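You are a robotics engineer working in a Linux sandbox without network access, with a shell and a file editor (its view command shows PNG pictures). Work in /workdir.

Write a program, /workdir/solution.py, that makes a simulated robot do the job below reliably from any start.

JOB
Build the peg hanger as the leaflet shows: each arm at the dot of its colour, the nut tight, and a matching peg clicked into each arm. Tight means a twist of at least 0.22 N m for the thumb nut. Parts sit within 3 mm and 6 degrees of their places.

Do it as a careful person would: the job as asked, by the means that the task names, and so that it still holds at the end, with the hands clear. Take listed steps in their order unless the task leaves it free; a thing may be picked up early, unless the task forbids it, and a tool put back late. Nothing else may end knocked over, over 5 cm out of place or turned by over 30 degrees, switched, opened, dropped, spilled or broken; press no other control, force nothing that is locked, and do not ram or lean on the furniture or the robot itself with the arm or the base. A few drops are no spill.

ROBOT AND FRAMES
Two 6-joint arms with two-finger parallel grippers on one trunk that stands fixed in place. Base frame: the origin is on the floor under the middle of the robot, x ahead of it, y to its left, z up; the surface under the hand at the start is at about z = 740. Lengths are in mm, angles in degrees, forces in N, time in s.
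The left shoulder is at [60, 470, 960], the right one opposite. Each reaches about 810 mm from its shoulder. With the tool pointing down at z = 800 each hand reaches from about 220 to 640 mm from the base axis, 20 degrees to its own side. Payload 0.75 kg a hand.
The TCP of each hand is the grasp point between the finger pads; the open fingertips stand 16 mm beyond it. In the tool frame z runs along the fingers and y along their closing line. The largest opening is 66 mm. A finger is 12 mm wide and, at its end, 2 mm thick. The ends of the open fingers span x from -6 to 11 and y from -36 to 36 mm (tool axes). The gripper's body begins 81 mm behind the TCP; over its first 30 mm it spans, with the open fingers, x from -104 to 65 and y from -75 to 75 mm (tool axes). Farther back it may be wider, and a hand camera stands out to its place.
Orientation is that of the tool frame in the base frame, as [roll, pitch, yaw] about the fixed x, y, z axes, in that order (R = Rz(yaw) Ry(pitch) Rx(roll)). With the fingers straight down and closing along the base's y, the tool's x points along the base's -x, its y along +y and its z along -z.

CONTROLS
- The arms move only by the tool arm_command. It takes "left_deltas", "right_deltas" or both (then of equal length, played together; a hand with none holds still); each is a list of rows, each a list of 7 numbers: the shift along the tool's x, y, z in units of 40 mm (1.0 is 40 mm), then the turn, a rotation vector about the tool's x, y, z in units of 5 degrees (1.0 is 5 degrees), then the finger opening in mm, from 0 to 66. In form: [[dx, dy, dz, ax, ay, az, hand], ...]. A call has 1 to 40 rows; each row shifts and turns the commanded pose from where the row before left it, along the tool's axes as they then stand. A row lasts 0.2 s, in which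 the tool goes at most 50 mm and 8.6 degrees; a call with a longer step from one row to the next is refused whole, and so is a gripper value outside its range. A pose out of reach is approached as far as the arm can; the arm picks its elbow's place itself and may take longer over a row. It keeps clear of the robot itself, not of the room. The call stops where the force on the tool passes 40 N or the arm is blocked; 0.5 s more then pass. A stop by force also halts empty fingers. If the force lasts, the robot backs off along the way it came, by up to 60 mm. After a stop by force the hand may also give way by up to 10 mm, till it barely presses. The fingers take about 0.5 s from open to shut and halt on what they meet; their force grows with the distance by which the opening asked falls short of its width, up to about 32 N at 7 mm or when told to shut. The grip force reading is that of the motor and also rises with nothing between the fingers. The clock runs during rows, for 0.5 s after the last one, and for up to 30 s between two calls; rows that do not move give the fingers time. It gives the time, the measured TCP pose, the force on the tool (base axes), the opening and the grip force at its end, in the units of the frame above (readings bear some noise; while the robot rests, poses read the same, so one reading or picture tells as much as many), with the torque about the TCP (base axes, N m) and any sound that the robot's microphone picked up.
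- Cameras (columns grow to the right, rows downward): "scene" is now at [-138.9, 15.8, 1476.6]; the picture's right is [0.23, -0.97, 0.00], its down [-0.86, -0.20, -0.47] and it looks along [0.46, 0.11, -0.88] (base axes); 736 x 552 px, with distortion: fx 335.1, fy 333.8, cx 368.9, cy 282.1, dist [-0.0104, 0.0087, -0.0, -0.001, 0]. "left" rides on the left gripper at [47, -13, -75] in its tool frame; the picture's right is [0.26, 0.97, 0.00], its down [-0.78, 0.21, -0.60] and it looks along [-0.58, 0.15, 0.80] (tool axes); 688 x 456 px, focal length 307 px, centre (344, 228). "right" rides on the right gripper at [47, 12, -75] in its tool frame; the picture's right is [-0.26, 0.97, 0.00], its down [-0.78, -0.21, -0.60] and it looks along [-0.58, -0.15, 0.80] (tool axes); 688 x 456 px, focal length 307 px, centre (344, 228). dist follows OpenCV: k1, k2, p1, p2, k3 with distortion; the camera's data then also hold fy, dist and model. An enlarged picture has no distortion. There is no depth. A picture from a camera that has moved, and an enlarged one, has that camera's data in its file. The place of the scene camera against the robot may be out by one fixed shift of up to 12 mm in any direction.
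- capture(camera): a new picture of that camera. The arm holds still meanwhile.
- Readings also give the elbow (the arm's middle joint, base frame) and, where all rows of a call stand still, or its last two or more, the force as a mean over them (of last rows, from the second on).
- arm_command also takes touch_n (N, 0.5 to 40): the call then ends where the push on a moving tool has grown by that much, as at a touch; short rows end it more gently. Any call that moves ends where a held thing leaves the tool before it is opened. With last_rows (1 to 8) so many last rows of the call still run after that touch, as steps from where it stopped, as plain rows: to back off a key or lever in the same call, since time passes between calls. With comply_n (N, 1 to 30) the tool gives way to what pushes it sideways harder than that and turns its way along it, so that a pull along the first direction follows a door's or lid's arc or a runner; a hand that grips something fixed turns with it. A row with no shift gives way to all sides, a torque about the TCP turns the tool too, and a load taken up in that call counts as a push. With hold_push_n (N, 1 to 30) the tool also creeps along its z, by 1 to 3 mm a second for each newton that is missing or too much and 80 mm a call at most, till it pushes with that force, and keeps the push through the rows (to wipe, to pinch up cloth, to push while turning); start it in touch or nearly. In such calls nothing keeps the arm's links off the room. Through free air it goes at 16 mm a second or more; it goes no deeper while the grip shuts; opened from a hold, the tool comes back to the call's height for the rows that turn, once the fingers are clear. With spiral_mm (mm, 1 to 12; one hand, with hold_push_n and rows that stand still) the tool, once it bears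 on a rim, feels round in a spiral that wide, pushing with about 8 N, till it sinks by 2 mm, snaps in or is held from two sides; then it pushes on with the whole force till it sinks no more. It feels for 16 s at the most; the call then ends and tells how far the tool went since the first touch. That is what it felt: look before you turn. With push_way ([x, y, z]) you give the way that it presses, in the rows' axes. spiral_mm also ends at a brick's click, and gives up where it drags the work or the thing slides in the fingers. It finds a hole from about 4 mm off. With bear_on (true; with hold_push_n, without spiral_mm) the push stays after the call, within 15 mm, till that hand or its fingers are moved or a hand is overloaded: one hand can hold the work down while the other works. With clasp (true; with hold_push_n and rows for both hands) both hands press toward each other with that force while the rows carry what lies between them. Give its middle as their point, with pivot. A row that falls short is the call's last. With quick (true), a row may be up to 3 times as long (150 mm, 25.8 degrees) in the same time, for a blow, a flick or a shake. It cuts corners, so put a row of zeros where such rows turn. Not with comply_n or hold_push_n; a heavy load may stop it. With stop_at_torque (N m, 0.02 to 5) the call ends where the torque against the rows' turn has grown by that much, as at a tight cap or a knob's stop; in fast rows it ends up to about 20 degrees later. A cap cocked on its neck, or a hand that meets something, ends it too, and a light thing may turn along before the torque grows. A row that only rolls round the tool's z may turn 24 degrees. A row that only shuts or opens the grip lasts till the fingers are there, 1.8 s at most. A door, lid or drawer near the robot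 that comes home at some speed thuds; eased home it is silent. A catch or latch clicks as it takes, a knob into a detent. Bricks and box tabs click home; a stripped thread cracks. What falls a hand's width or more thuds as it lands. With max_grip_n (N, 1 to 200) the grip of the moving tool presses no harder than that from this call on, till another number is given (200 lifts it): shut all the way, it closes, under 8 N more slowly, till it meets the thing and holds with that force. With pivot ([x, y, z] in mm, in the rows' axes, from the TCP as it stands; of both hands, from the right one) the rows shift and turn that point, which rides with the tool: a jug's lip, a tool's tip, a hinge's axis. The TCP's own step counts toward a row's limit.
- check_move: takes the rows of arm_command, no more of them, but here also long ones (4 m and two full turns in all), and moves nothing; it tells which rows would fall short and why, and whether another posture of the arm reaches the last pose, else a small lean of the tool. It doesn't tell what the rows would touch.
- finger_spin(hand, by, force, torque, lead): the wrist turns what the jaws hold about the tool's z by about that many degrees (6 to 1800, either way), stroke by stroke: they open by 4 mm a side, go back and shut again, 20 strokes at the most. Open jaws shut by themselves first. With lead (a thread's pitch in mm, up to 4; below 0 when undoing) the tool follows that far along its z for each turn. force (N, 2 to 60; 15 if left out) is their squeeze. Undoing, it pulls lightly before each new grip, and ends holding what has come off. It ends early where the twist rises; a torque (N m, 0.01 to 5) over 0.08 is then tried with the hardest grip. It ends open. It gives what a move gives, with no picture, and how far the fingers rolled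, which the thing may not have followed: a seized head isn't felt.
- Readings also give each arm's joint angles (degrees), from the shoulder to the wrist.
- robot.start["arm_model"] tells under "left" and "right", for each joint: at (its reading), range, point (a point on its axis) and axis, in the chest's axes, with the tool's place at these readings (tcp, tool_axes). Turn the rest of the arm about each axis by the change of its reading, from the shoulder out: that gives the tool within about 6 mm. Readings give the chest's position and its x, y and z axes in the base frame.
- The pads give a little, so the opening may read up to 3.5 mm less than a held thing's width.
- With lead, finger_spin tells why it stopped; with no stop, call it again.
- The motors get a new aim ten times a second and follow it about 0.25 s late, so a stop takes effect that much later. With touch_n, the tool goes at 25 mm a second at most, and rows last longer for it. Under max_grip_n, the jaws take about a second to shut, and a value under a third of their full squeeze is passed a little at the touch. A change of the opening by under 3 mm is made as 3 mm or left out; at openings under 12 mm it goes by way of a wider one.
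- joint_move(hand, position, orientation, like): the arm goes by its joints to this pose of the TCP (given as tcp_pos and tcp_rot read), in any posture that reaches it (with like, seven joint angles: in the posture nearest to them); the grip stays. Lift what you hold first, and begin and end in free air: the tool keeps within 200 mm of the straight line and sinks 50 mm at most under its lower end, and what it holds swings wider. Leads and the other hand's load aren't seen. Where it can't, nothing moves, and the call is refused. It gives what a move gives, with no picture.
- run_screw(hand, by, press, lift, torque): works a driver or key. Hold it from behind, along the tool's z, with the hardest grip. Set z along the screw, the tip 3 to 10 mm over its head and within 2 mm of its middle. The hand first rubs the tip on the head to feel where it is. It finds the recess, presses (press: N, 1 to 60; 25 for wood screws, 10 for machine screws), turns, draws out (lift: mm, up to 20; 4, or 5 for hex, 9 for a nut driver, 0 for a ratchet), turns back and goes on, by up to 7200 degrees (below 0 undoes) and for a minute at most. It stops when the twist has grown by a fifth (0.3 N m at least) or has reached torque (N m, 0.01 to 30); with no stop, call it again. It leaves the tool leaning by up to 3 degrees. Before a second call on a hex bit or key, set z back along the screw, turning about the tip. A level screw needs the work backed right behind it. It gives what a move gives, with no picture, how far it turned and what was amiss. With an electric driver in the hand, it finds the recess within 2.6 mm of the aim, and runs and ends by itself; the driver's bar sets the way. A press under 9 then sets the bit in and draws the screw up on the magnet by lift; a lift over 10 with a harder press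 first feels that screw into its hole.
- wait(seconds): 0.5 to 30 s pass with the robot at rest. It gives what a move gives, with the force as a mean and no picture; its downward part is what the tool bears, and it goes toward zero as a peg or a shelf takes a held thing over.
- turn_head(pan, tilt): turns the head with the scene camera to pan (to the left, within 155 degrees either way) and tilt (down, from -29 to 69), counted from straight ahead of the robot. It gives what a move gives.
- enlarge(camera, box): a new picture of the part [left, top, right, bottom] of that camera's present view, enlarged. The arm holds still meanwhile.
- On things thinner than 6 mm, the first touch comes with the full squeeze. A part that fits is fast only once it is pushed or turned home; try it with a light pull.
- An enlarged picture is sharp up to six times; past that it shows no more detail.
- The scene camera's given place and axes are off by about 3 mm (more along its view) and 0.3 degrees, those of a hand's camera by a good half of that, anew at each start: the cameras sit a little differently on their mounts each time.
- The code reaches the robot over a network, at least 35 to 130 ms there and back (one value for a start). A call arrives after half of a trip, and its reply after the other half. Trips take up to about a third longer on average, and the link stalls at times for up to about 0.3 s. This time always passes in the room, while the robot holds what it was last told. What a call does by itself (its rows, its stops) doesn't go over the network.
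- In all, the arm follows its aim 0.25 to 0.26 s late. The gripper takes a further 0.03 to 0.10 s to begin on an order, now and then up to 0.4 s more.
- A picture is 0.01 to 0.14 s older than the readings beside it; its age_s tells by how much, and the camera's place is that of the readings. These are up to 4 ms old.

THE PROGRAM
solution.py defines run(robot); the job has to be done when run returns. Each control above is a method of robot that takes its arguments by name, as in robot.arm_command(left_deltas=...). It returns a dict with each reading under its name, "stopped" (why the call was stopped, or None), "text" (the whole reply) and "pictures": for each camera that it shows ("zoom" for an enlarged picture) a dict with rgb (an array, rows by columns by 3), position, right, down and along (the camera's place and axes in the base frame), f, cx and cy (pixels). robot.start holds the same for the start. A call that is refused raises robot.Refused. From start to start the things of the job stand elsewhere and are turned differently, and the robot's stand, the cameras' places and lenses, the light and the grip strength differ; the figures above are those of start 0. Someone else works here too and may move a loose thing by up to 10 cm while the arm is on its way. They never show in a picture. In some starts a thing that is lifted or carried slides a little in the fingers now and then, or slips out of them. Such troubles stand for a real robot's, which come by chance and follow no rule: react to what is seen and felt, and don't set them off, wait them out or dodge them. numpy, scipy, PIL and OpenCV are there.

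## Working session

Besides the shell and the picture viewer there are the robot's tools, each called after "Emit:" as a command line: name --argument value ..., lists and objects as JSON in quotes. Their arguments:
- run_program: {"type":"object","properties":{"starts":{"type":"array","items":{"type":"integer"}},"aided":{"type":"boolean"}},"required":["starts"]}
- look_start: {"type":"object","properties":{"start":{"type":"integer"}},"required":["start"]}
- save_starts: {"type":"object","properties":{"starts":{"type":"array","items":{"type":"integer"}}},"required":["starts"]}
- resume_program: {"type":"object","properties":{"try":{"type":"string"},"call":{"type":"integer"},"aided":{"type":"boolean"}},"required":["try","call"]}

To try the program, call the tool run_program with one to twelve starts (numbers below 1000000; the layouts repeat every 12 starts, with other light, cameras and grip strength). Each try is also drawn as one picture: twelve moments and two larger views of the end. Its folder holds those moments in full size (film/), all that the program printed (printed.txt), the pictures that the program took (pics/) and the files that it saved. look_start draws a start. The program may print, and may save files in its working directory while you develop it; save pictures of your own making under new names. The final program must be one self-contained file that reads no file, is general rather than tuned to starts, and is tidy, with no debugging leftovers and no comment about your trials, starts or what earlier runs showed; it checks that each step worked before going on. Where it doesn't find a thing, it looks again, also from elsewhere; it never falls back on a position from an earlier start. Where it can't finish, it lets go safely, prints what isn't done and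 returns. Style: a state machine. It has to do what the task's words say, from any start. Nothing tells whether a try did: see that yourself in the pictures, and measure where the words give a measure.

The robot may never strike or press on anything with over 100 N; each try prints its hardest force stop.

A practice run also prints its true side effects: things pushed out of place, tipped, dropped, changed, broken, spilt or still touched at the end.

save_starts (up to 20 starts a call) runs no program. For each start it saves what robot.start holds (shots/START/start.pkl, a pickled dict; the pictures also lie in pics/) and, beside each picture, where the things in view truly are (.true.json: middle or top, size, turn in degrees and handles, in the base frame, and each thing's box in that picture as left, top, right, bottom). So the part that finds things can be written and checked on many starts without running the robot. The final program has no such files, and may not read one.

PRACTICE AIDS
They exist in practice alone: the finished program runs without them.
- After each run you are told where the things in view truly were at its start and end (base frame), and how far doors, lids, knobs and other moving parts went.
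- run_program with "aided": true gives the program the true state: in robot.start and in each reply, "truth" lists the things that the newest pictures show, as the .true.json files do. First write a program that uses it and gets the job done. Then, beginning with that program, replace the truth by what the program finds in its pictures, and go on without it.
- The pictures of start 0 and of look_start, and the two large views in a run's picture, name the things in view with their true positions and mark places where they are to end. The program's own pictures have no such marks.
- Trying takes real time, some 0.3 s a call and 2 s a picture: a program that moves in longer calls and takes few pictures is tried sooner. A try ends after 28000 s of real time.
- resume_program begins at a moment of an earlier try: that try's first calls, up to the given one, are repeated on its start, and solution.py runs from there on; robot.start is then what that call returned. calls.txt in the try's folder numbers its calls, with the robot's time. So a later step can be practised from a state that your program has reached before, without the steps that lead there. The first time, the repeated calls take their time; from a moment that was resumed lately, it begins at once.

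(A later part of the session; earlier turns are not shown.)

```bash
cd /workdir; cat src/15_gripper.py src/25_room.py src/40_hand.py src/45_eyes.py
```

```text
# ---------------------------------------------------------------- the gripper, in the tool frame

PINCH = np.array([3.5, 0.0, 15.0])
WIDEST = 66.0


def tool_axes(azimuth, tilt):
    """Fingers leaning from straight down toward an azimuth, closing level, with the camera underneath."""
    return rot_z(azimuth) @ rot_y(180 - tilt)


def finger_shape(sign):
    sections = [(16.3, -1.5, 8.5, 0, 2), (-8, -11.5, 13.8, 2.7, 13.2), (-30, -20.5, 18.5, 5.2, 23.3),
                (-47, -28, 28.5, 7.1, 27.5), (-72, -19.5, 19.5, 8.2, 28.3)]
    corners = [[(x, sign * y, z) for x in sides[:2] for y in sides[2:]] for z, *sides in sections]
    return Shape([Solid(np.vstack(corners[first:last])) for first, last in ((0, 2), (1, 3), (2, 5))])


class Gripper:
    """The bodies of one hand, and points on them for collision checks; the first `tips` are on the fingertips."""

    FINGERS = {sign: finger_shape(sign) for sign in (1, -1)}

    def __init__(self, side):
        camera = 12.5 if side == "right" else -12.5
        camera = box((42, 64), (camera - 11, camera + 11), (-93, -70))
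        bulk = [box((-20, 20), (-76, 76), (-99, -72)), box((-40, 45), (-23, 23), (-135, -85)),
                box((-36, 36), (-36, 36), (-235, -135)), box((-119, -40), (-24, 24), (-140, -93))]
        self.palm = Shape([camera] + bulk)
        solids = self.FINGERS[1].solids
        tip, rest = np.vstack([solids[0].corners, skin(solids[:1], 3.5)]), skin(solids[1:], 9)
        groups = [(tip, 1), (tip * [1, -1, 1], -1), (rest, 1), (rest * [1, -1, 1], -1),
                  (np.vstack([skin([camera], 9), skin(bulk, 19)]), 0)]
        self.points = np.vstack([points for points, _ in groups])
        self.travel = np.vstack([np.tile([0, sign / 2, 0], (len(points), 1)) for points, sign in groups])
        self.tips = 2 * len(tip)

    def cloud(self, opening):
        return self.points + opening * self.travel

    def fingers(self, tool, opening):
        return [(shape, tool @ pose(None, (0, sign * opening / 2, 0))) for sign, shape in self.FINGERS.items()]

    def bodies(self, tool, opening):
        return self.fingers(tool, opening) + [(self.palm, tool)]


class Grip:
    """A way to hold a part: `frame` is the tool's pose in the part's frame."""

    def __init__(self, point, axes, width, cost, play=12.0):
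        self.frame = pose(axes, np.asarray(point, float) - axes @ PINCH)
        self.point, self.width, self.cost = np.asarray(point, float), width, cost
        self.opening = min(width + play, WIDEST)


# ---------------------------------------------------------------- obstacles

class Room:
    """Height maps, in millimetre cells, of some (shape, pose) pairs on the table, each grown by a margin."""

    CORNER, SIZE = np.array([100.0, -800.0]), np.array([1000, 1600])
    MARGINS = (1, 4, 14)

    def __init__(self, items):
        bodies = sorted((apply(frame, solid.corners) for shape, frame in items for solid in shape.solids),
                        key=lambda corners: corners[:, 2].max())
        self.maps = [np.full(self.SIZE, TABLE + margin, np.float32) for margin in self.MARGINS]
        for corners in bodies:
            outline = cv2.convexHull(((corners[:, :2] - self.CORNER)[:, ::-1] * 16).round().astype(np.int32))
            for heights, margin in zip(self.maps, self.MARGINS):
                top = float(corners[:, 2].max() + margin)
                cv2.fillConvexPoly(heights, outline, top, shift=4)
                cv2.polylines(heights, [outline], True, top, 2 * margin - 1, shift=4)

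    def height(self, points, level=0):
        cells = np.clip((points[..., :2] - self.CORNER + 0.5).astype(int), 0, self.SIZE - 1)
        return self.maps[level][cells[..., 0], cells[..., 1]]

    def clearance(self, points, level):
        """The least height of each set of points above the map of that level."""
        return (points[..., 2] - self.height(points, level)).min(-1)

    def hand_clearance(self, gripper, tools, opening):
        """The same for a gripper at work: its fingertips may come closer to things than the rest of it."""
        points = apply_all(np.reshape(tools, (-1, 4, 4)), gripper.cloud(opening))
        return np.minimum(self.clearance(points[:, :gripper.tips], 0), self.clearance(points[:, gripper.tips:], 1))


# ---------------------------------------------------------------- driving one arm

class Setback(Exception):
    """A step did not work out; the state machine looks again and goes on from what it sees."""


def between(a, b, share):
    """The pose part of the way from a to b, along a straight line."""
    turn = rot(share * unrot(b[:3, :3] @ a[:3, :3].T))
    return pose(turn @ a[:3, :3], a[:3, 3] + share * (b[:3, 3] - a[:3, 3]))


def row_count(a, b, shift=47.0, turn=8.3):
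    step = twist(inverse(a) @ b)
    return max(1, int(np.ceil(max(norm(step[:3]) / shift, norm(step[3:]) / turn))))


def backed(tool, back, up=0.0):
    """A tool pose drawn back along the fingers and lifted."""
    return shifted(tool, up * UP - back * tool[:3, 2])


class Hand:
    """One arm. Poses and joint angles are true ones: the readings corrected by the calibration.

    The joints are soft and stick, so the motors' `aim` leads them by a modelled lag plus a learnt `bias`.
    A stop or a row that falls short moves the aim by an unknown amount; the hand is then `adrift`.
    A held part is the `load`; `hold` is its pose in the tool frame.
    """

    STIFFNESS = np.array([43.0, 265.0, 227.0, 10.0, 37.0, 10.0])
    REVERSAL_COST = np.array([0.2, 9.0, 4.0, 0.2, 0.3, 0.1])
    FOREARM = Shape([box((-32, 32), (-32, 32), (-20, Links.FOREARM + 20))])

    def __init__(self, robot, side):
        self.robot, self.side, self.gripper = robot, side, Gripper(side)
        self.model, self.links = Links(side), Links(side)
        self.offsets, self.bias, self.way = np.zeros((3, 6))
        self.opening, self.load, self.hold = WIDEST, None, None
        self.read(robot.start)
        self.aim, self.adrift = self.model.forward(self.reading), True
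        self.parking = self.model.solve(pose(tool_axes(38 * self.links.sign, 30), (320, -440 * self.links.sign, 1030)))

    def read(self, reply):
        """Take the joint readings, refined by the finer reading of the tool's pose."""
        angles = np.delete(reply[self.side + "_joint angles"], 2)
        axes = Rotation.from_euler("xyz", reply[self.side + "_tcp_rot"], degrees=True).as_matrix()
        frame, slopes = self.model.forward(angles), self.model.jacobian(angles)
        miss = np.r_[reply[self.side + "_tcp_pos"] - frame[:3, 3], unrot(axes @ frame[:3, :3].T)]
        weighted = slopes.T / np.repeat([0.1, 0.06], 3) ** 2
        self.reading = angles + np.linalg.solve(weighted @ slopes + np.eye(6) / 0.05 ** 2, weighted @ miss)
        self.width = reply[self.side + "_grip_width"]
        self.force = np.array(reply[self.side + "_ft_force"])
        self.moment = np.array(reply[self.side + "_moment"])
        self.reply = reply
        if self.load:
            self.load.frame = self.frame @ self.hold

    @property
    def angles(self):
        return self.reading + self.offsets

    @property
    def frame(self):
        return self.links.forward(self.angles)

    @property
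    def bodies(self):
        forearm = self.FOREARM, self.links.chain(self.angles)[1]
        return self.gripper.bodies(self.frame, self.width + 1) + [forearm]

    def correction(self, reading):
        """The motion that takes a pose as read to the true one."""
        return self.links.forward(reading + self.offsets) @ inverse(self.model.forward(reading))

    def solve(self, frame):
        angles = self.links.solve(frame)
        if self.links.room(angles) < -8:
            raise Setback(f"the {self.side} hand cannot reach that far")
        return angles

    def send(self, aims, openings=None, **options):
        """Play motor aims, one row each or more where a step is too long. Returns why it stopped, or None."""
        rows = []
        for aim, opening in zip(aims, openings or [self.opening] * len(aims)):
            start, count = self.aim, row_count(self.aim, aim)
            for index in range(count):
                target = between(start, aim, (index + 1) / count)
                step = twist(inverse(self.aim) @ target).round(7)
                rows.append([*(step[:3] / 40).tolist(), *(step[3:] / 5).tolist(), float(opening)])
                self.aim, self.opening = target, opening
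        stopped = None
        while rows and not stopped:
            self.read(self.robot.arm_command(**{self.side + "_deltas": rows[:40]}, **options))
            rows, stopped = rows[40:], self.reply["stopped"]
            self.adrift |= bool(stopped) or "out of reach" in self.reply["text"]
        if stopped:
            self.aim = self.model.forward(self.reading)
        return stopped

    def move(self, aims, openings=None, **options):
        stopped = self.send(aims, openings, **options)
        if stopped:
            raise Setback(f"the {self.side} hand was {stopped}")

    def aim_for(self, angles, way, extra=0):
        """The motor aim that brings the joints, moving that way, to these angles."""
        lead = angles - self.offsets + self.links.lag(angles, way) + self.bias + extra
        lead[2] = max(lead[2], Links.STRAIGHT + 8)
        return self.model.forward(lead)

    def learn(self, moved):
        """Update the bias from where the joints have come to rest in free air."""
        gap = self.model.solve(self.aim) - self.reading
        low, high = gap - self.links.lag(self.angles, 1), gap - self.links.lag(self.angles, -1)
        at_edge = (np.abs(self.way) == 1) & (moved * self.way > 0.03)
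        self.bias = np.nan_to_num(np.where(at_edge, np.where(self.way > 0, low, high), np.clip(self.bias, low, high)))

    def aims_along(self, path):
        self.bias, aims = np.zeros(6), []
        for previous, angles in zip([self.angles] + path, path):
            self.way = np.clip((angles - previous) / 0.12, -1, 1)
            aims.append(self.aim_for(angles, self.way))
        return aims

    def follow(self, path, rest=0):
        """Move through free air along a path of joint angles."""
        aims = self.aims_along(path)
        self.move(aims + aims[-1:] * rest)
        self.learn(self.way)
        if self.adrift or np.abs(self.bias).max() > 2.5:
            self.anchor(path[-1])

    def line(self, start, goal, step=20.0):
        """Joint angles along the straight line between two poses."""
        count = row_count(start, goal, step, step / 4)
        return [self.solve(between(start, goal, (index + 1) / count)) for index in range(count)]

    def spaced(self, path):
        """A dense path of joint angles, thinned out to one point a row."""
        frames = self.links.forward(path)
        shifts = np.linalg.norm(np.diff(frames[:, :3, 3], axis=0), axis=1)
        turned = np.degrees(np.linalg.norm(np.diff(frames[:, :3, :3], axis=0), axis=(1, 2)) / np.sqrt(2))
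        rows = np.r_[0, np.cumsum(np.max([shifts / 44, turned / 7.8, np.abs(np.diff(path, axis=0)).max(1) / 12], 0))]
        marks = np.linspace(0, rows[-1], int(rows[-1]) + 2)[1:]
        return list(np.column_stack([np.interp(marks, rows, joint) for joint in path.T]))

    def route(self, room, start, goal):
        """A path between two postures that arches over the obstacles, with whatever the hand holds."""
        cloud = self.gripper.cloud(max(self.opening, self.width))
        if self.load:
            cloud = np.vstack([cloud, apply(self.hold, self.load.points)])
        shares = np.linspace(0, 1, 49)[:, None]
        best, best_clearance = None, -np.inf
        for arch, delay in ((0, 0), (4, 0), (9, 0.5), (15, 0.8), (22, 1), (32, 1)):
            path = start + (shares - delay * sin(360 * shares) / (2 * np.pi)) * (goal - start)
            path[:, 1] -= arch * sin(180 * shares[:, 0])
            frames = self.links.forward(path)
            points, places = apply_all(frames, cloud), frames[:, :3, 3]
            close = np.linalg.norm(places[:, None] - places[[0, -1]], axis=2).min(1) < 25
            clearance = np.where(close, room.clearance(points, 0) + 1, room.clearance(points, 2))[1:-1].min()
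            if clearance > best_clearance:
                best, best_clearance = path, clearance
            if clearance > 0:
                break
        if best_clearance < -10:
            raise Setback(f"the {self.side} hand has no clear way")
        return self.spaced(best)

    def travel(self, room, goal, leave=(), arrive=None, rest=1):
        """Go through the tool poses `leave`, over to the posture `goal`, and straight on to the pose `arrive`."""
        path = [self.angles]
        for frame in leave:
            path += self.line(self.links.forward(path[-1]), frame)
        if self.adrift and leave:
            self.follow(path[1:])
            path = [self.angles]
        path += self.route(room, path[-1], goal)
        if arrive is not None:
            path += self.line(self.links.forward(goal), arrive, 15)
        self.follow(path[1:], rest)

    def anchor(self, angles):
        """Go to joint angles in free air by an absolute move, which also tells where the motors' aim is."""
        self.bias, self.way = np.zeros((2, 6))
        aim = self.aim_for(angles, self.way)
        self.read(self.robot.joint_move(
            hand=self.side, position=aim[:3, 3].tolist(), like=np.insert(angles, 2, 0).tolist(),
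            orientation=Rotation.from_matrix(aim[:3, :3]).as_euler("xyz", degrees=True).tolist()))
        self.aim, self.adrift = aim, False

    def slopes_at(self, point):
        """The Jacobian of a point of the tool."""
        slopes = self.links.jacobian(self.angles)
        slopes[:3] += np.radians(np.cross(slopes[3:].T, self.frame[:3, :3] @ point).T)
        return slopes

    def miss(self, goal, point):
        return np.r_[apply(goal, point) - apply(self.frame, point), unrot(goal[:3, :3] @ self.frame[:3, :3].T)]

    def nudge(self, goal, point, touching=False):
        """One small step that brings a point of the tool to its place in a goal pose.

        The big joints stick most, so they turn back only where the others cannot make up for them.
        """
        slack = np.array([0.25, 0.25, 0.8, 0.7, 0.7, 0.7])
        slopes, miss = self.slopes_at(point) / slack[:, None], self.miss(goal, point) / slack
        options = []
        for frozen in ([], [1], [2], [1, 2]):
            free = slopes * ~np.isin(np.arange(6), frozen)
            step = np.linalg.solve(free.T @ free + 0.05 * np.eye(6), free.T @ miss)
            options.append((norm(slopes @ step - miss) ** 2 + self.REVERSAL_COST @ (step * self.way < -0.02), step))
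        step = min(options, key=lambda option: option[0])[1]
        self.way = np.where(np.abs(step) > 0.02, np.sign(step), self.way)
        before = self.angles
        self.move([self.aim_for(before + step, self.way)])
        if not touching:
            self.learn(self.angles - before)

    def steer(self, goal, point, level, height, tries=4):
        """Nudge until a point is within a level distance and a height of its place. Returns whether it is."""
        for remaining in range(tries, -1, -1):
            miss = self.miss(goal, point)
            if norm(miss[:2]) < level and abs(miss[2]) < height and norm(miss[3:]) < 2:
                return True
            if remaining:
                self.nudge(goal, point)
        return False

    def exert(self, point, force, torque=0.0, rows=2):
        """Shift the aim until a point of the tool pushes down with a force and twists clockwise with a torque."""
        metres = np.repeat([np.degrees(0.001), 1], 3)
        felt = self.slopes_at(np.zeros(3)).T @ (metres * np.r_[self.force, self.moment])
        wanted = self.slopes_at(point).T @ (metres * [0, 0, force, 0, 0, torque])
        start, change = self.model.solve(self.aim), np.degrees((felt - wanted) / self.STIFFNESS)
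        self.way = np.zeros(6)
        return self.send([self.model.forward(start + change * (row + 1) / rows) for row in range(rows)])

    def heard(self, sound):
        return sound in self.reply["text"]

    def set_fingers(self, opening, **options):
        self.move([self.aim], [opening], **options)


# ---------------------------------------------------------------- cameras and their calibration

class Eyes:
    """Takes pictures with calibrated camera poses. All cameras are calibrated together on views of the hub."""

    CAMERAS = ("left", "right", "scene")

    def __init__(self, robot, hands):
        self.robot, self.hands = robot, hands
        self.mounts = {camera: np.eye(4) for camera in self.CAMERAS}
        self.lenses = {camera: View(robot.start["pictures"][camera]) for camera in self.CAMERAS}
        self.seats = {side: inverse(hand.frame) @ self.lenses[side].frame for side, hand in hands.items()}
        self.sightings, self.known = [], np.zeros((7, 6))

    def place(self, camera, given, reading):
        correction = self.hands[camera].correction(reading) if camera in self.hands else np.eye(4)
        return correction @ given @ self.mounts[camera]

    def view(self, camera, picture):
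        view = View(picture)
        view.camera, view.given = camera, view.frame
        view.reading = self.hands[camera].reading if camera in self.hands else None
        view.frame = self.place(camera, view.given, view.reading)
        return view

    def seat(self, side):
        """A hand camera's pose in its tool frame."""
        return self.seats[side] @ self.mounts[side]

    def capture(self, camera):
        self.lenses[camera] = self.view(camera, self.robot.capture(camera=camera)["pictures"][camera])
        return self.lenses[camera]

    def outlook(self, camera, tool=None):
        """The whole view that a camera has now, or would have at a tool pose, without taking a picture."""
        lens = copy.copy(self.lenses[camera])
        if camera in self.hands:
            lens.frame = (self.hands[camera].frame if tool is None else tool) @ self.seat(camera)
        else:
            lens.frame = self.place(camera, lens.given, None)
        return lens

    def zoom(self, camera, points, margin):
        """An enlarged picture that shows the points and a margin in millimetres round them."""
        lens = self.outlook(camera)
        size = np.array([lens.width, lens.height], float)
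        pixels = np.clip(lens.pixels(points), 0, size)
        low, high = pixels.min(0), pixels.max(0)
        half = size * np.clip(((high - low + 2 * margin * lens.scale(points.mean(0))) / size).max(), 1 / 6, 1) / 2
        middle = np.clip((low + high) / 2, half, size - half)
        reply = self.robot.enlarge(camera=camera, box=np.r_[middle - half, middle + half].round(1).tolist())
        return self.view(camera, reply["pictures"]["zoom"])

    def calibrate(self, view, fit, hub):
        """Add a sighting of the hub and solve for all offsets again. Returns the hub's pose."""
        weight = np.linalg.cholesky(np.linalg.inv(fit.covariance + np.diag(np.repeat([0.2, 0.03], 3) ** 2))).T
        self.sightings.append((view.camera, view.given, view.reading, inverse(view.frame) @ fit.frame, weight))
        level = upright(heading(hub), (hub[0, 3], hub[1, 3], HUB_TOP))
        joints, mount = [0.6, 0.6, 0.6, 2, 2, 2], [1.2, 1.2, 2.5, 0.17, 0.17, 0.17]
        spread = np.array([joints, joints, [2.5] * 6, mount, mount, [7, 7, 7, 0.3, 0.3, 0.3], [99, 99, 0.2, 0.1, 0.1, 99]])

        def misses(values):
            self.known = values.reshape(7, 6).copy()
            for hand, offsets, shift in zip(self.hands.values(), self.known, self.known[2].reshape(2, 3)):
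                hand.offsets, hand.links.shoulder = offsets, hand.model.shoulder + shift
            self.mounts = dict(zip(self.CAMERAS, map(untwist, self.known[3:6])))
            return np.concatenate([values / spread.ravel()] + [
                weight @ twist(inverse(self.place(camera, given, reading) @ seen) @ level @ untwist(self.known[6]))
                for camera, given, reading, seen, weight in self.sightings])

        values = np.r_[self.known[:6].ravel(), twist(inverse(level) @ hub)]
        miss = misses(values)
        slopes = np.column_stack([(misses(values + step) - miss) * 100 for step in np.eye(len(values)) * 0.01])
        for _ in range(3):
            values = values - np.linalg.lstsq(slopes, misses(values), rcond=None)[0]
        misses(values)
        return level @ untwist(self.known[6])
```

```bash
cd /workdir; cat src/50_planning.py src/60_world.py src/70_job.py
```

```text
# ---------------------------------------------------------------- choosing hands and grips

class Hold:
    """A hand at a part that has some pose, with one of the part's grips."""

    def __init__(self, hand, grip, frame, cost):
        self.hand, self.grip, self.frame, self.cost = hand, grip, frame, cost
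        self.key, self.free = (hand.side, id(grip)), None

    @property
    def tool(self):
        return self.frame @ self.grip.frame


def strain(links, angles):
    """How badly a posture suits fine work: stretched, near a joint limit or twisted."""
    room = links.room(angles)
    stretch = np.maximum(60 + Links.STRAIGHT - angles[..., 2], 0) / 17
    cost = (stretch ** 2 + (np.maximum(28 - angles[..., 4], 0) / 12) ** 2 + (np.maximum(9 - room, 0) / 6) ** 2
            + np.abs(angles[..., 3]) / 120 + np.abs(angles[..., 5]) / 150)
    return np.where(room > 1.5, cost, np.inf)


class Planner:
    """Finds the way of one part to a goal: in one hand, by way of the table, or from hand to hand."""

    SPOTS = [(x, y) for x in (290, 350) for y in range(-240, 241, 60)]
    MEETING = (370, 0, 960)

    def __init__(self, hands, room, part):
        self.hands, self.room, self.part = hands, room, part

    def holds(self, frames, costs=0.0, among=None):
        """The holds within reach at some poses of the part, cheapest first; `among` limits hands and grips."""
        frames, found = np.array(frames), []
        for hand in self.hands.values():
            grips = [grip for grip in self.part.grips if among is None or (hand.side, id(grip)) in among]
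            if grips and len(frames):
                tools = frames[:, None] @ np.array([grip.frame for grip in grips])
                cost = strain(hand.links, hand.links.solve(tools)) + np.reshape(costs, (-1, 1))
                found += [Hold(hand, grips[g], frames[f], cost[f, g]) for f, g in np.argwhere(cost < 20)]
        return sorted(found, key=lambda hold: hold.cost)

    def free(self, hold):
        """Whether the hand fits there, open and shut, and can lift from there."""
        if hold.free is None:
            hand, tool = hold.hand, hold.tool
            hold.free = (all(self.room.hand_clearance(hand.gripper, tool, opening)[0] >= 0
                             for opening in (hold.grip.opening, hold.grip.width))
                         and hand.links.room(hand.links.solve(raised(tool, 45))) > -2)
        return hold.free

    def best_of_each(self, holds):
        """For each hand and grip, the cheapest hold that is free."""
        best = {}
        for hold in holds:
            if hold.key not in best and self.free(hold):
                best[hold.key] = hold
        return best

    @staticmethod
    def cheapest(ends, count):
        return dict(sorted(ends.items(), key=lambda item: item[1].cost + item[1].grip.cost)[:count])

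    def linked(self, frames, ends):
        """For each pose of the part, the (cost, hold there, end) that lead on to one of the ends, cheapest first."""
        links = {frame.tobytes(): [] for frame in frames}
        for hold in self.holds(frames, among=ends):
            end = ends[hold.key]
            links[hold.frame.tobytes()].append((hold.cost + hold.grip.cost + end.cost, hold, end))
        return [sorted(links[frame.tobytes()], key=lambda link: link[0]) for frame in frames]

    def direct(self, takes, puts):
        for key in takes.keys() & puts.keys():
            yield takes[key].cost + takes[key].grip.cost + puts[key].cost, [takes[key], puts[key]]

    def table_poses(self, rests):
        part = self.part
        frames = [part.laid(rest, yaw, spot, TABLE) for rest in rests for spot in self.SPOTS for yaw in range(0, 360, 20)]
        points = apply_all(np.array(frames), part.points[::5])
        return [frame for frame, height in zip(frames, self.room.height(points, 2).max(1)) if height < TABLE + 15]

    def by_table(self, takes, puts):
        frames = self.table_poses(self.part.rests[:1])
        pairs = [(downs, ups) for downs, ups in zip(self.linked(frames, takes), self.linked(frames, puts)) if downs and ups]
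        for downs, ups in sorted(pairs, key=lambda pair: pair[0][0][0] + pair[1][0][0])[:25]:
            down, up = (next((link for link in links if self.free(link[1])), None) for links in (downs, ups))
            if down and up:
                yield down[0] + up[0] + 4, [down[2], down[1], up[1], up[2]]

    def apart(self, giver, taker):
        """Whether two hands can hold the part together, the one coming and the other leaving."""
        for back_giver, back_taker in ((0, 0), (0, 15), (0, 40), (15, 0), (40, 0)):
            cloud = apply(backed(taker.grip.frame, back_taker), taker.hand.gripper.cloud(taker.grip.opening))
            for opening in (giver.grip.width, giver.grip.opening):
                bodies = giver.hand.gripper.bodies(backed(giver.grip.frame, back_giver), opening)
                for (shape, frame), margin in zip(bodies, (7, 7, 22)):
                    if shape.distance(apply(inverse(frame), cloud)).min() < margin:
                        return False
        return True

    def by_hand(self, takes, puts):
        frames = [pose(rot_z(yaw) @ rest, self.MEETING) for yaw in range(0, 360, 15) for rest in self.part.airs]
        pairs = {}
        for gives, gets in zip(self.linked(frames, takes), self.linked(frames, puts)):
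            for give, get in itertools.product(gives, gets):
                key, cost = (give[1].key, get[1].key), give[0] + get[0] + 5
                if give[1].hand is not get[1].hand and cost < pairs.get(key, (np.inf,))[0]:
                    pairs[key] = cost, [give[2], give[1], get[1], get[2]]
        for cost, holds in sorted(pairs.values(), key=lambda pair: pair[0]):
            give, get = holds[1:3]
            facing = (give.tool[1, 2] - get.tool[1, 2]) * give.hand.links.sign > 0.6
            if facing and norm(give.grip.point - get.grip.point) > 15 and self.apart(give, get):
                yield cost, holds
                return

    def plan(self, goals, costs):
        """The cheapest (cost, holds): one to take and one to put, and for a way round two more between them."""
        takes = self.best_of_each(self.holds([self.part.frame]))
        puts = self.best_of_each(self.holds(goals, costs))
        plans = list(self.direct(takes, puts))
        if min((cost for cost, _ in plans), default=np.inf) > 6:
            takes, puts = self.cheapest(takes, 40), self.cheapest(puts, 60)
            if not isinstance(self.part, Peg):
                plans += self.by_table(takes, puts)
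            if isinstance(self.part, Peg) or not plans:
                plans += self.by_hand(takes, puts)
        return min(plans, key=lambda plan: plan[0], default=(np.inf, None))


# ---------------------------------------------------------------- the places that the leaflet gives the parts

class Seat:
    """A place for one part on the hub or on a seated arm, filled in a step of the leaflet.

    `entry` is how far above its place the part starts to go in.
    """

    def __init__(self, step, kind, colour, base, local, entry):
        self.step, self.kind, self.colour, self.base, self.local, self.entry = step, kind, colour, base, local, entry
        self.part, self.done = None, False

    @property
    def host(self):
        return self.base.part if isinstance(self.base, Seat) else self.base

    @property
    def frame(self):
        frame = (self.host or self.base).frame @ self.local
        return upright(heading(frame), frame[:3, 3])

    def goals(self):
        """The poses in which the part may be let go, and what each costs."""
        if self.kind is Arm:
            return [self.frame, raised(self.frame, 7.8), raised(self.frame, 7.8) @ pose(rot_y(-4))], [0, 1, 2]
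        yaws = np.arange(0, {Peg: 360, Nut: 45, Disc: 15}[self.kind], 7.5)
        frames = [self.frame @ upright(yaw, (0, 0, self.entry - 2 if self.kind is Nut else 0)) for yaw in yaws]
        return frames, [2.5 * (self.kind is Peg and yaw % 180 > 0) for yaw in yaws]


def seats_on(hub, colours):
    arms = [Seat(2 if colour in COLOURS[:2] else 3, Arm, colour, hub, upright(45 * k, rot_z(45 * k) @ SLOT), -SLOT[2])
            for k, colour in enumerate(colours)]
    pegs = [Seat(arm.step + 4, Peg, arm.colour, arm, pose(None, Arm.SOCKET), Peg.PIN) for arm in arms]
    middle = [Seat(4, Disc, "dark", hub, np.eye(4), STUD_TOP),
              Seat(5, Nut, "teal", hub, pose(None, Disc.HEIGHT * UP), STUD_TOP - Disc.HEIGHT)]
    return sorted(arms + middle + pegs, key=lambda seat: (seat.step, -seat.frame[0, 3]))


# ---------------------------------------------------------------- what is where

class World:
    """The fixtures, the seats and the loose parts, as the cameras last showed them."""

    def __init__(self, eyes, hands, hub, colours, leaflet):
        self.eyes, self.hands, self.hub = eyes, hands, hub
        self.core, self.stand = (hub_shape(colours), hub), (stand_shape(), hub)
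        self.fixtures = [self.core, self.stand] + ([leaflet] if leaflet else [])
        self.seats, self.loose, self.rack = seats_on(hub, colours), [], None

    @property
    def parts(self):
        held = [hand.load for hand in self.hands.values()]
        return [part for part in self.loose + [seat.part for seat in self.seats] if part and part not in held]

    def room(self, without=None):
        return Room(self.fixtures + [part.item for part in self.parts if part is not without])

    def blockers(self, view, without=None):
        """Everything that may hide a part from a camera."""
        items = [self.core, self.stand] + [part.item for part in self.parts if part is not without]
        for side, hand in self.hands.items():
            items += (hand.gripper.fingers if side == view.camera else hand.gripper.bodies)(hand.frame, hand.width + 1)
        return items

    def ground(self, point):
        return HUB_TOP + STAND_FLOOR if norm((point - self.hub[:3, 3])[:2]) < STAND_RADIUS else TABLE

    def refit(self, view, part, sigmas, start=None, reaches=(3.0, 1.5, 0.8, 0.5)):
        """Fit a part near its present pose, which is off by about these sigmas."""
        start = part.frame if start is None else start
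        return fit_shape(view, part.shape, start, start, part.loosely(start, sigmas), self.blockers(view, part), reaches)

    def survey(self, sign):
        """Look over the left (1) or right (-1) half of the table for loose parts."""
        corners = [(x, sign * y, TABLE) for x, far in ((230, 540), (840, 580)) for y in (-50, far)]
        view = self.eyes.zoom("scene", np.array(corners), 0)
        for part in list(self.loose):
            if view.inside(view.pixels(part.corners)).all():
                fit = self.refit(view, part, (0.7, 0.7, 0.3, 0.3, 0.3, 1), reaches=(2.0,))
                if not fit.good(0.45, 15):
                    self.loose.remove(part)
        known = [(Shape([lathe([(46, STAND_FLOOR), (46, 0)])]), self.hub)] + self.fixtures[2:3]
        found = find_parts(view, self.ground, self.blockers(view), known + [part.item for part in self.parts])
        self.loose += found
        self.line_up([part for part in found if isinstance(part, Peg) and lean_of(part.frame) < 10])

    def line_up(self, pegs):
        """Pegs stand with their jaws along the rack, whose place and direction follow from theirs."""
        if self.rack is None and len(pegs) > 4:
            places = np.array([peg.frame[:3, 3] for peg in pegs])
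            yaw = min(range(180), key=lambda yaw: np.ptp(places @ rot_z(yaw)[:, 1]))
            local = places @ rot_z(yaw)
            (left, near, _), (right, far, _) = local.min(0) - 25, local.max(0) + 25
            self.rack = Shape([box((left, right), (near, far), (TABLE, RACK_TOP))]), upright(yaw, (0, 0, 0))
            self.fixtures.append(self.rack)
        for peg in pegs:
            peg.frame = upright(heading(self.rack[1] if self.rack else peg.frame), [*peg.frame[:2, 3], RACK_TOP])

    def look_closely(self, hand, part):
        """Measure a part with a hand's camera."""
        view = self.eyes.zoom(hand.side, part.corners, 14)
        start = slide_search(view, part.shape, part.frame, 14, self.blockers(view, part))[0]
        fit = self.refit(view, part, (6, 6, 2.5, 0.7, 0.7, 6), level_with(view, part, start, part.frame))
        if not fit.good():
            raise Setback(f"the {part.name} is not where it was")
        part.frame = fit.frame

    def look_in_hand(self, hand):
        """Measure how a hand holds its load."""
        part = hand.load
        view = self.eyes.zoom(hand.side, part.corners, 8)
        spread = about(inverse(hand.hold) @ pose(None, PINCH), (0.7, 0.5, 0.7, 2, 3, 1.5))
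        fit = fit_shape(view, part.shape, part.frame, part.frame, spread, self.blockers(view))
        if not fit.good(0.35):
            raise Setback(f"the {part.name} has slipped in the {hand.side} hand")
        hand.hold, part.frame = inverse(hand.frame) @ fit.frame, fit.frame

    def inspect(self, seat):
        """See whether the part that was put into a seat is home."""
        part = seat.part
        view = self.eyes.zoom("scene", part.corners, 25)
        fits = [self.refit(view, part, (0.8, 0.8, 4, 2, 3, 2), raised(seat.frame, lift)) for lift in (0, 6, 13)]
        fit = max(fits, key=lambda fit: fit.share)
        part.frame = fit.frame
        seat.done = fit.good(0.5) and norm(apply(fit.frame, part.tip) - apply(seat.frame, part.tip)) < 2


# ---------------------------------------------------------------- the state machine

class Job:
    """Each state is a method that does one step, checks it and returns the next state."""

    SEARCH = [(0, 0), (1.2, 0), (-1.2, 0), (0, 1.3), (0, -1.3), (2.4, 0), (-2.4, 0), (0, 0)]

    def __init__(self, robot):
        self.robot = robot
        self.hands = {side: Hand(robot, side) for side in ("left", "right")}
        self.eyes = Eyes(robot, self.hands)
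        self.world = self.seat = self.part = None
        self.holds, self.setbacks = [], 0

    def run(self, state):
        while state:
            try:
                state = state()
            except Setback as setback:
                print("Setback:", setback)
                self.setbacks += 1
                state = self.recover if self.setbacks < 12 else None

    def calibrate(self):
        for hand in self.hands.values():
            hand.anchor(hand.parking)
        self.robot.turn_head(pan=0, tilt=48)
        whole = self.eyes.capture("scene")
        view = self.eyes.zoom("scene", find_stand(whole)[None], 50)
        hub, colours = find_hub(view)
        shape = hub_shape(colours)
        fit = fit_shape(view, shape, hub, hub, (15, 15, 15, 3, 3, 5))
        hub = self.eyes.calibrate(view, fit, fit.frame)
        leaflet = find_leaflet(whole, hub, [(stand_shape(), hub)])
        room = World(self.eyes, self.hands, hub, colours, leaflet).room()
        for hand in self.hands.values():
            for index, angles in enumerate(self.viewpoints(hand, hub)):
                hand.travel(room, angles, rest=2)
                view = self.eyes.zoom(hand.side, hub[None, :3, 3], 72 if index == 0 else 43)
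                start = slide_search(view, shape, hub, 50 if index == 0 else 22)[0]
                fit = fit_shape(view, shape, start, start, (15, 15, 15, 4, 4, 4))
                if fit.good(0.75):
                    hub = self.eyes.calibrate(view, fit, hub)
            hand.travel(room, hand.parking, rest=0)
        self.world = World(self.eyes, self.hands, hub, colours, leaflet)
        self.world.survey(1)
        self.world.survey(-1)
        return self.choose

    def viewpoints(self, hand, hub):
        """Postures from which a hand's camera sees the hub, with the wrist turned in different ways."""
        middle = hub[:3, 3]
        sight = self.eyes.seat(hand.side)[:3, 3], unit([-0.33, -0.08 * hand.links.sign, 0.94])
        for swing, least_tilt, spin, distance in ((0, 28, 0, 300), (28, 42, 0, 180), (15, 40, 60, 190),
                                                  (-15, 40, -60, 190), (-28, 42, 0, 170)):
            for tilt in range(least_tilt, least_tilt + 25, 3):
                axes = tool_axes(bearing(middle - hand.links.shoulder) + swing, tilt) @ rot_z(spin)
                place = middle - axes @ (sight[0] + distance * sight[1])
                angles = hand.links.solve(pose(axes, np.maximum(place, (0, -1000, HUB_TOP + 65))))
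                if hand.links.room(angles) > 2:
                    yield angles
                    break

    def choose(self):
        world = self.world
        self.seat = next((seat for seat in world.seats if not seat.done), None)
        if not self.seat:
            return None
        plans = [(*Planner(self.hands, world.room(part), part).plan(*self.seat.goals()), part) for part in world.loose
                 if isinstance(part, self.seat.kind) and part.colour == self.seat.colour]
        _, self.holds, self.part = min(plans, key=lambda plan: plan[0], default=(0, None, None))
        if not self.holds:
            raise Setback(f"no {self.seat.colour} {self.seat.kind.__name__.lower()} is within reach")
        return self.take

    def standoff(self, hold):
        """A pose near a hold from which the hand's camera sees the part."""
        room, hand = self.world.room(), hold.hand
        for back, up in ((28, 22), (14, 30), (0, 45), (0, 80)):
            tool = backed(hold.tool, back, up)
            if room.hand_clearance(hand.gripper, tool, hold.grip.opening + 8)[0] > 4 and hand.links.room(hand.links.solve(tool)) > -2:
                break
        return tool

    def take(self):
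        hold, part = self.holds[0], self.part
        hand, grip = hold.hand, hold.grip
        hand.opening = min(grip.opening + 8, WIDEST)
        hand.travel(self.world.room(), hand.solve(raised(self.standoff(hold), 20)), arrive=self.standoff(hold))
        self.world.look_closely(hand, part)
        tool = part.frame @ grip.frame
        hand.opening = grip.opening
        hand.follow(hand.line(hand.frame, raised(tool, 24)) + hand.line(raised(tool, 24), raised(tool, 10), 8))
        hand.nudge(raised(tool, 4), PINCH)
        hand.steer(tool, PINCH, 1.0, 0.8)
        self.grasp(hand, part, grip)
        return self.fit if len(self.holds) == 2 else self.set_down

    def grasp(self, hand, part, grip):
        """Shut the fingers on a part, which they centre and square between them."""
        hand.set_fingers(0)
        if not -4.5 < hand.width - grip.width < 2:
            raise Setback(f"the {hand.side} hand missed the {part.name}")
        pinch = pose(None, PINCH)
        error = twist(inverse(part.frame @ grip.frame @ pinch) @ hand.frame @ pinch) * [1, 0, 1, 0, 1, 0]
        hand.load, hand.hold = part, inverse(grip.frame @ pinch @ untwist(error) @ inverse(pinch))
        part.frame = hand.frame @ hand.hold

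    def way_out(self, hand):
        """Tool poses that lift a load, drawing it out from under the stand's rim first if need be."""
        outward = (hand.load.corners - self.world.hub[:3, 3]) * [1, 1, 0]
        nearest = outward[np.linalg.norm(outward, axis=1).argmin()]
        under = hand.load.middle[2] < TABLE + 25 and norm(nearest) < STAND_RADIUS + 16
        shift = unit(nearest) * (STAND_RADIUS + 18 - norm(nearest)) * under
        return [shifted(hand.frame, shift * share + height * UP) for share, height in ((0, 10), (0, 26), (1, 26), (1, 45))]

    def carry(self, hand, frame, leave):
        """Bring the load to a pose, from above, and see how it sits in the fingers."""
        tool = frame @ inverse(hand.hold)
        hand.travel(self.world.room(), hand.solve(raised(tool, 20)), leave, tool)
        self.world.look_in_hand(hand)

    def release(self, hand, grip):
        hand.set_fingers(grip.opening)
        hand.load = None

    def withdraw(self, hand):
        """Lift an empty hand clear and park it."""
        hand.travel(self.world.room(), hand.parking, [raised(hand.frame, 15), raised(hand.frame, 45)], rest=0)

    def set_down(self):
        hold = self.holds[1]
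        hand, part = hold.hand, self.part
        self.carry(hand, raised(hold.frame, 22), self.way_out(hand))
        tool = hold.frame @ inverse(hand.hold)
        hand.follow(hand.line(hand.frame, raised(tool, 5), 8))
        hand.nudge(raised(tool, -2), PINCH, touching=True)
        self.release(hand, hold.grip)
        part.frame = part.laid(part.rests[0], heading(part.frame), part.middle, TABLE)
        self.holds = self.holds[2:]
        if self.holds[0].hand is hand:
            hand.follow(hand.line(hand.frame, raised(hand.frame, 45)))
        else:
            self.withdraw(hand)
        return self.take

    def fit(self):
        hold, seat, part = self.holds[1], self.seat, self.part
        hand = hold.hand
        rest = hold.frame[2, 3] - seat.frame[2, 3]
        self.carry(hand, raised(hold.frame, seat.entry - rest + 18), self.way_out(hand))
        tip = apply(hand.hold, part.tip)

        def height():
            return apply(part.frame, part.tip)[2] - apply(seat.frame, part.tip)[2]

        for offset in self.SEARCH:
            mouth = raised(hold.frame @ pose(None, (*offset, 0)), seat.entry - rest) @ inverse(hand.hold)
            hand.follow(hand.line(hand.frame, raised(mouth, 7), 6))
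            hand.steer(raised(mouth, 4), tip, 0.8, 1.2, 2)
            hand.steer(raised(mouth, 1.5), tip, 0.45, 1.0)
            hand.nudge(raised(mouth, -3), tip, touching=True)
            hand.nudge(raised(mouth, -6), tip, touching=True)
            if height() > seat.entry - 3:
                hand.press(tip, [3, 6])
            if height() < seat.entry - 3:
                break
        else:
            raise Setback(f"the {part.name} does not go in")
        for _ in range(3):
            if height() > rest + 1:
                hand.nudge(raised(hand.frame, max(rest - height() - 1, -10)), tip, touching=True)
        self.release(hand, hold.grip)
        self.world.loose.remove(part)
        seat.part = part
        self.withdraw(hand)
        return self.check

    def check(self):
        self.world.inspect(self.seat)
        if not self.seat.done:
            raise Setback(f"the {self.part.name} is not home")
        return self.choose

    def recover(self):
        return None


def run(robot):
    job = Job(robot)
    job.run(job.calibrate)
```

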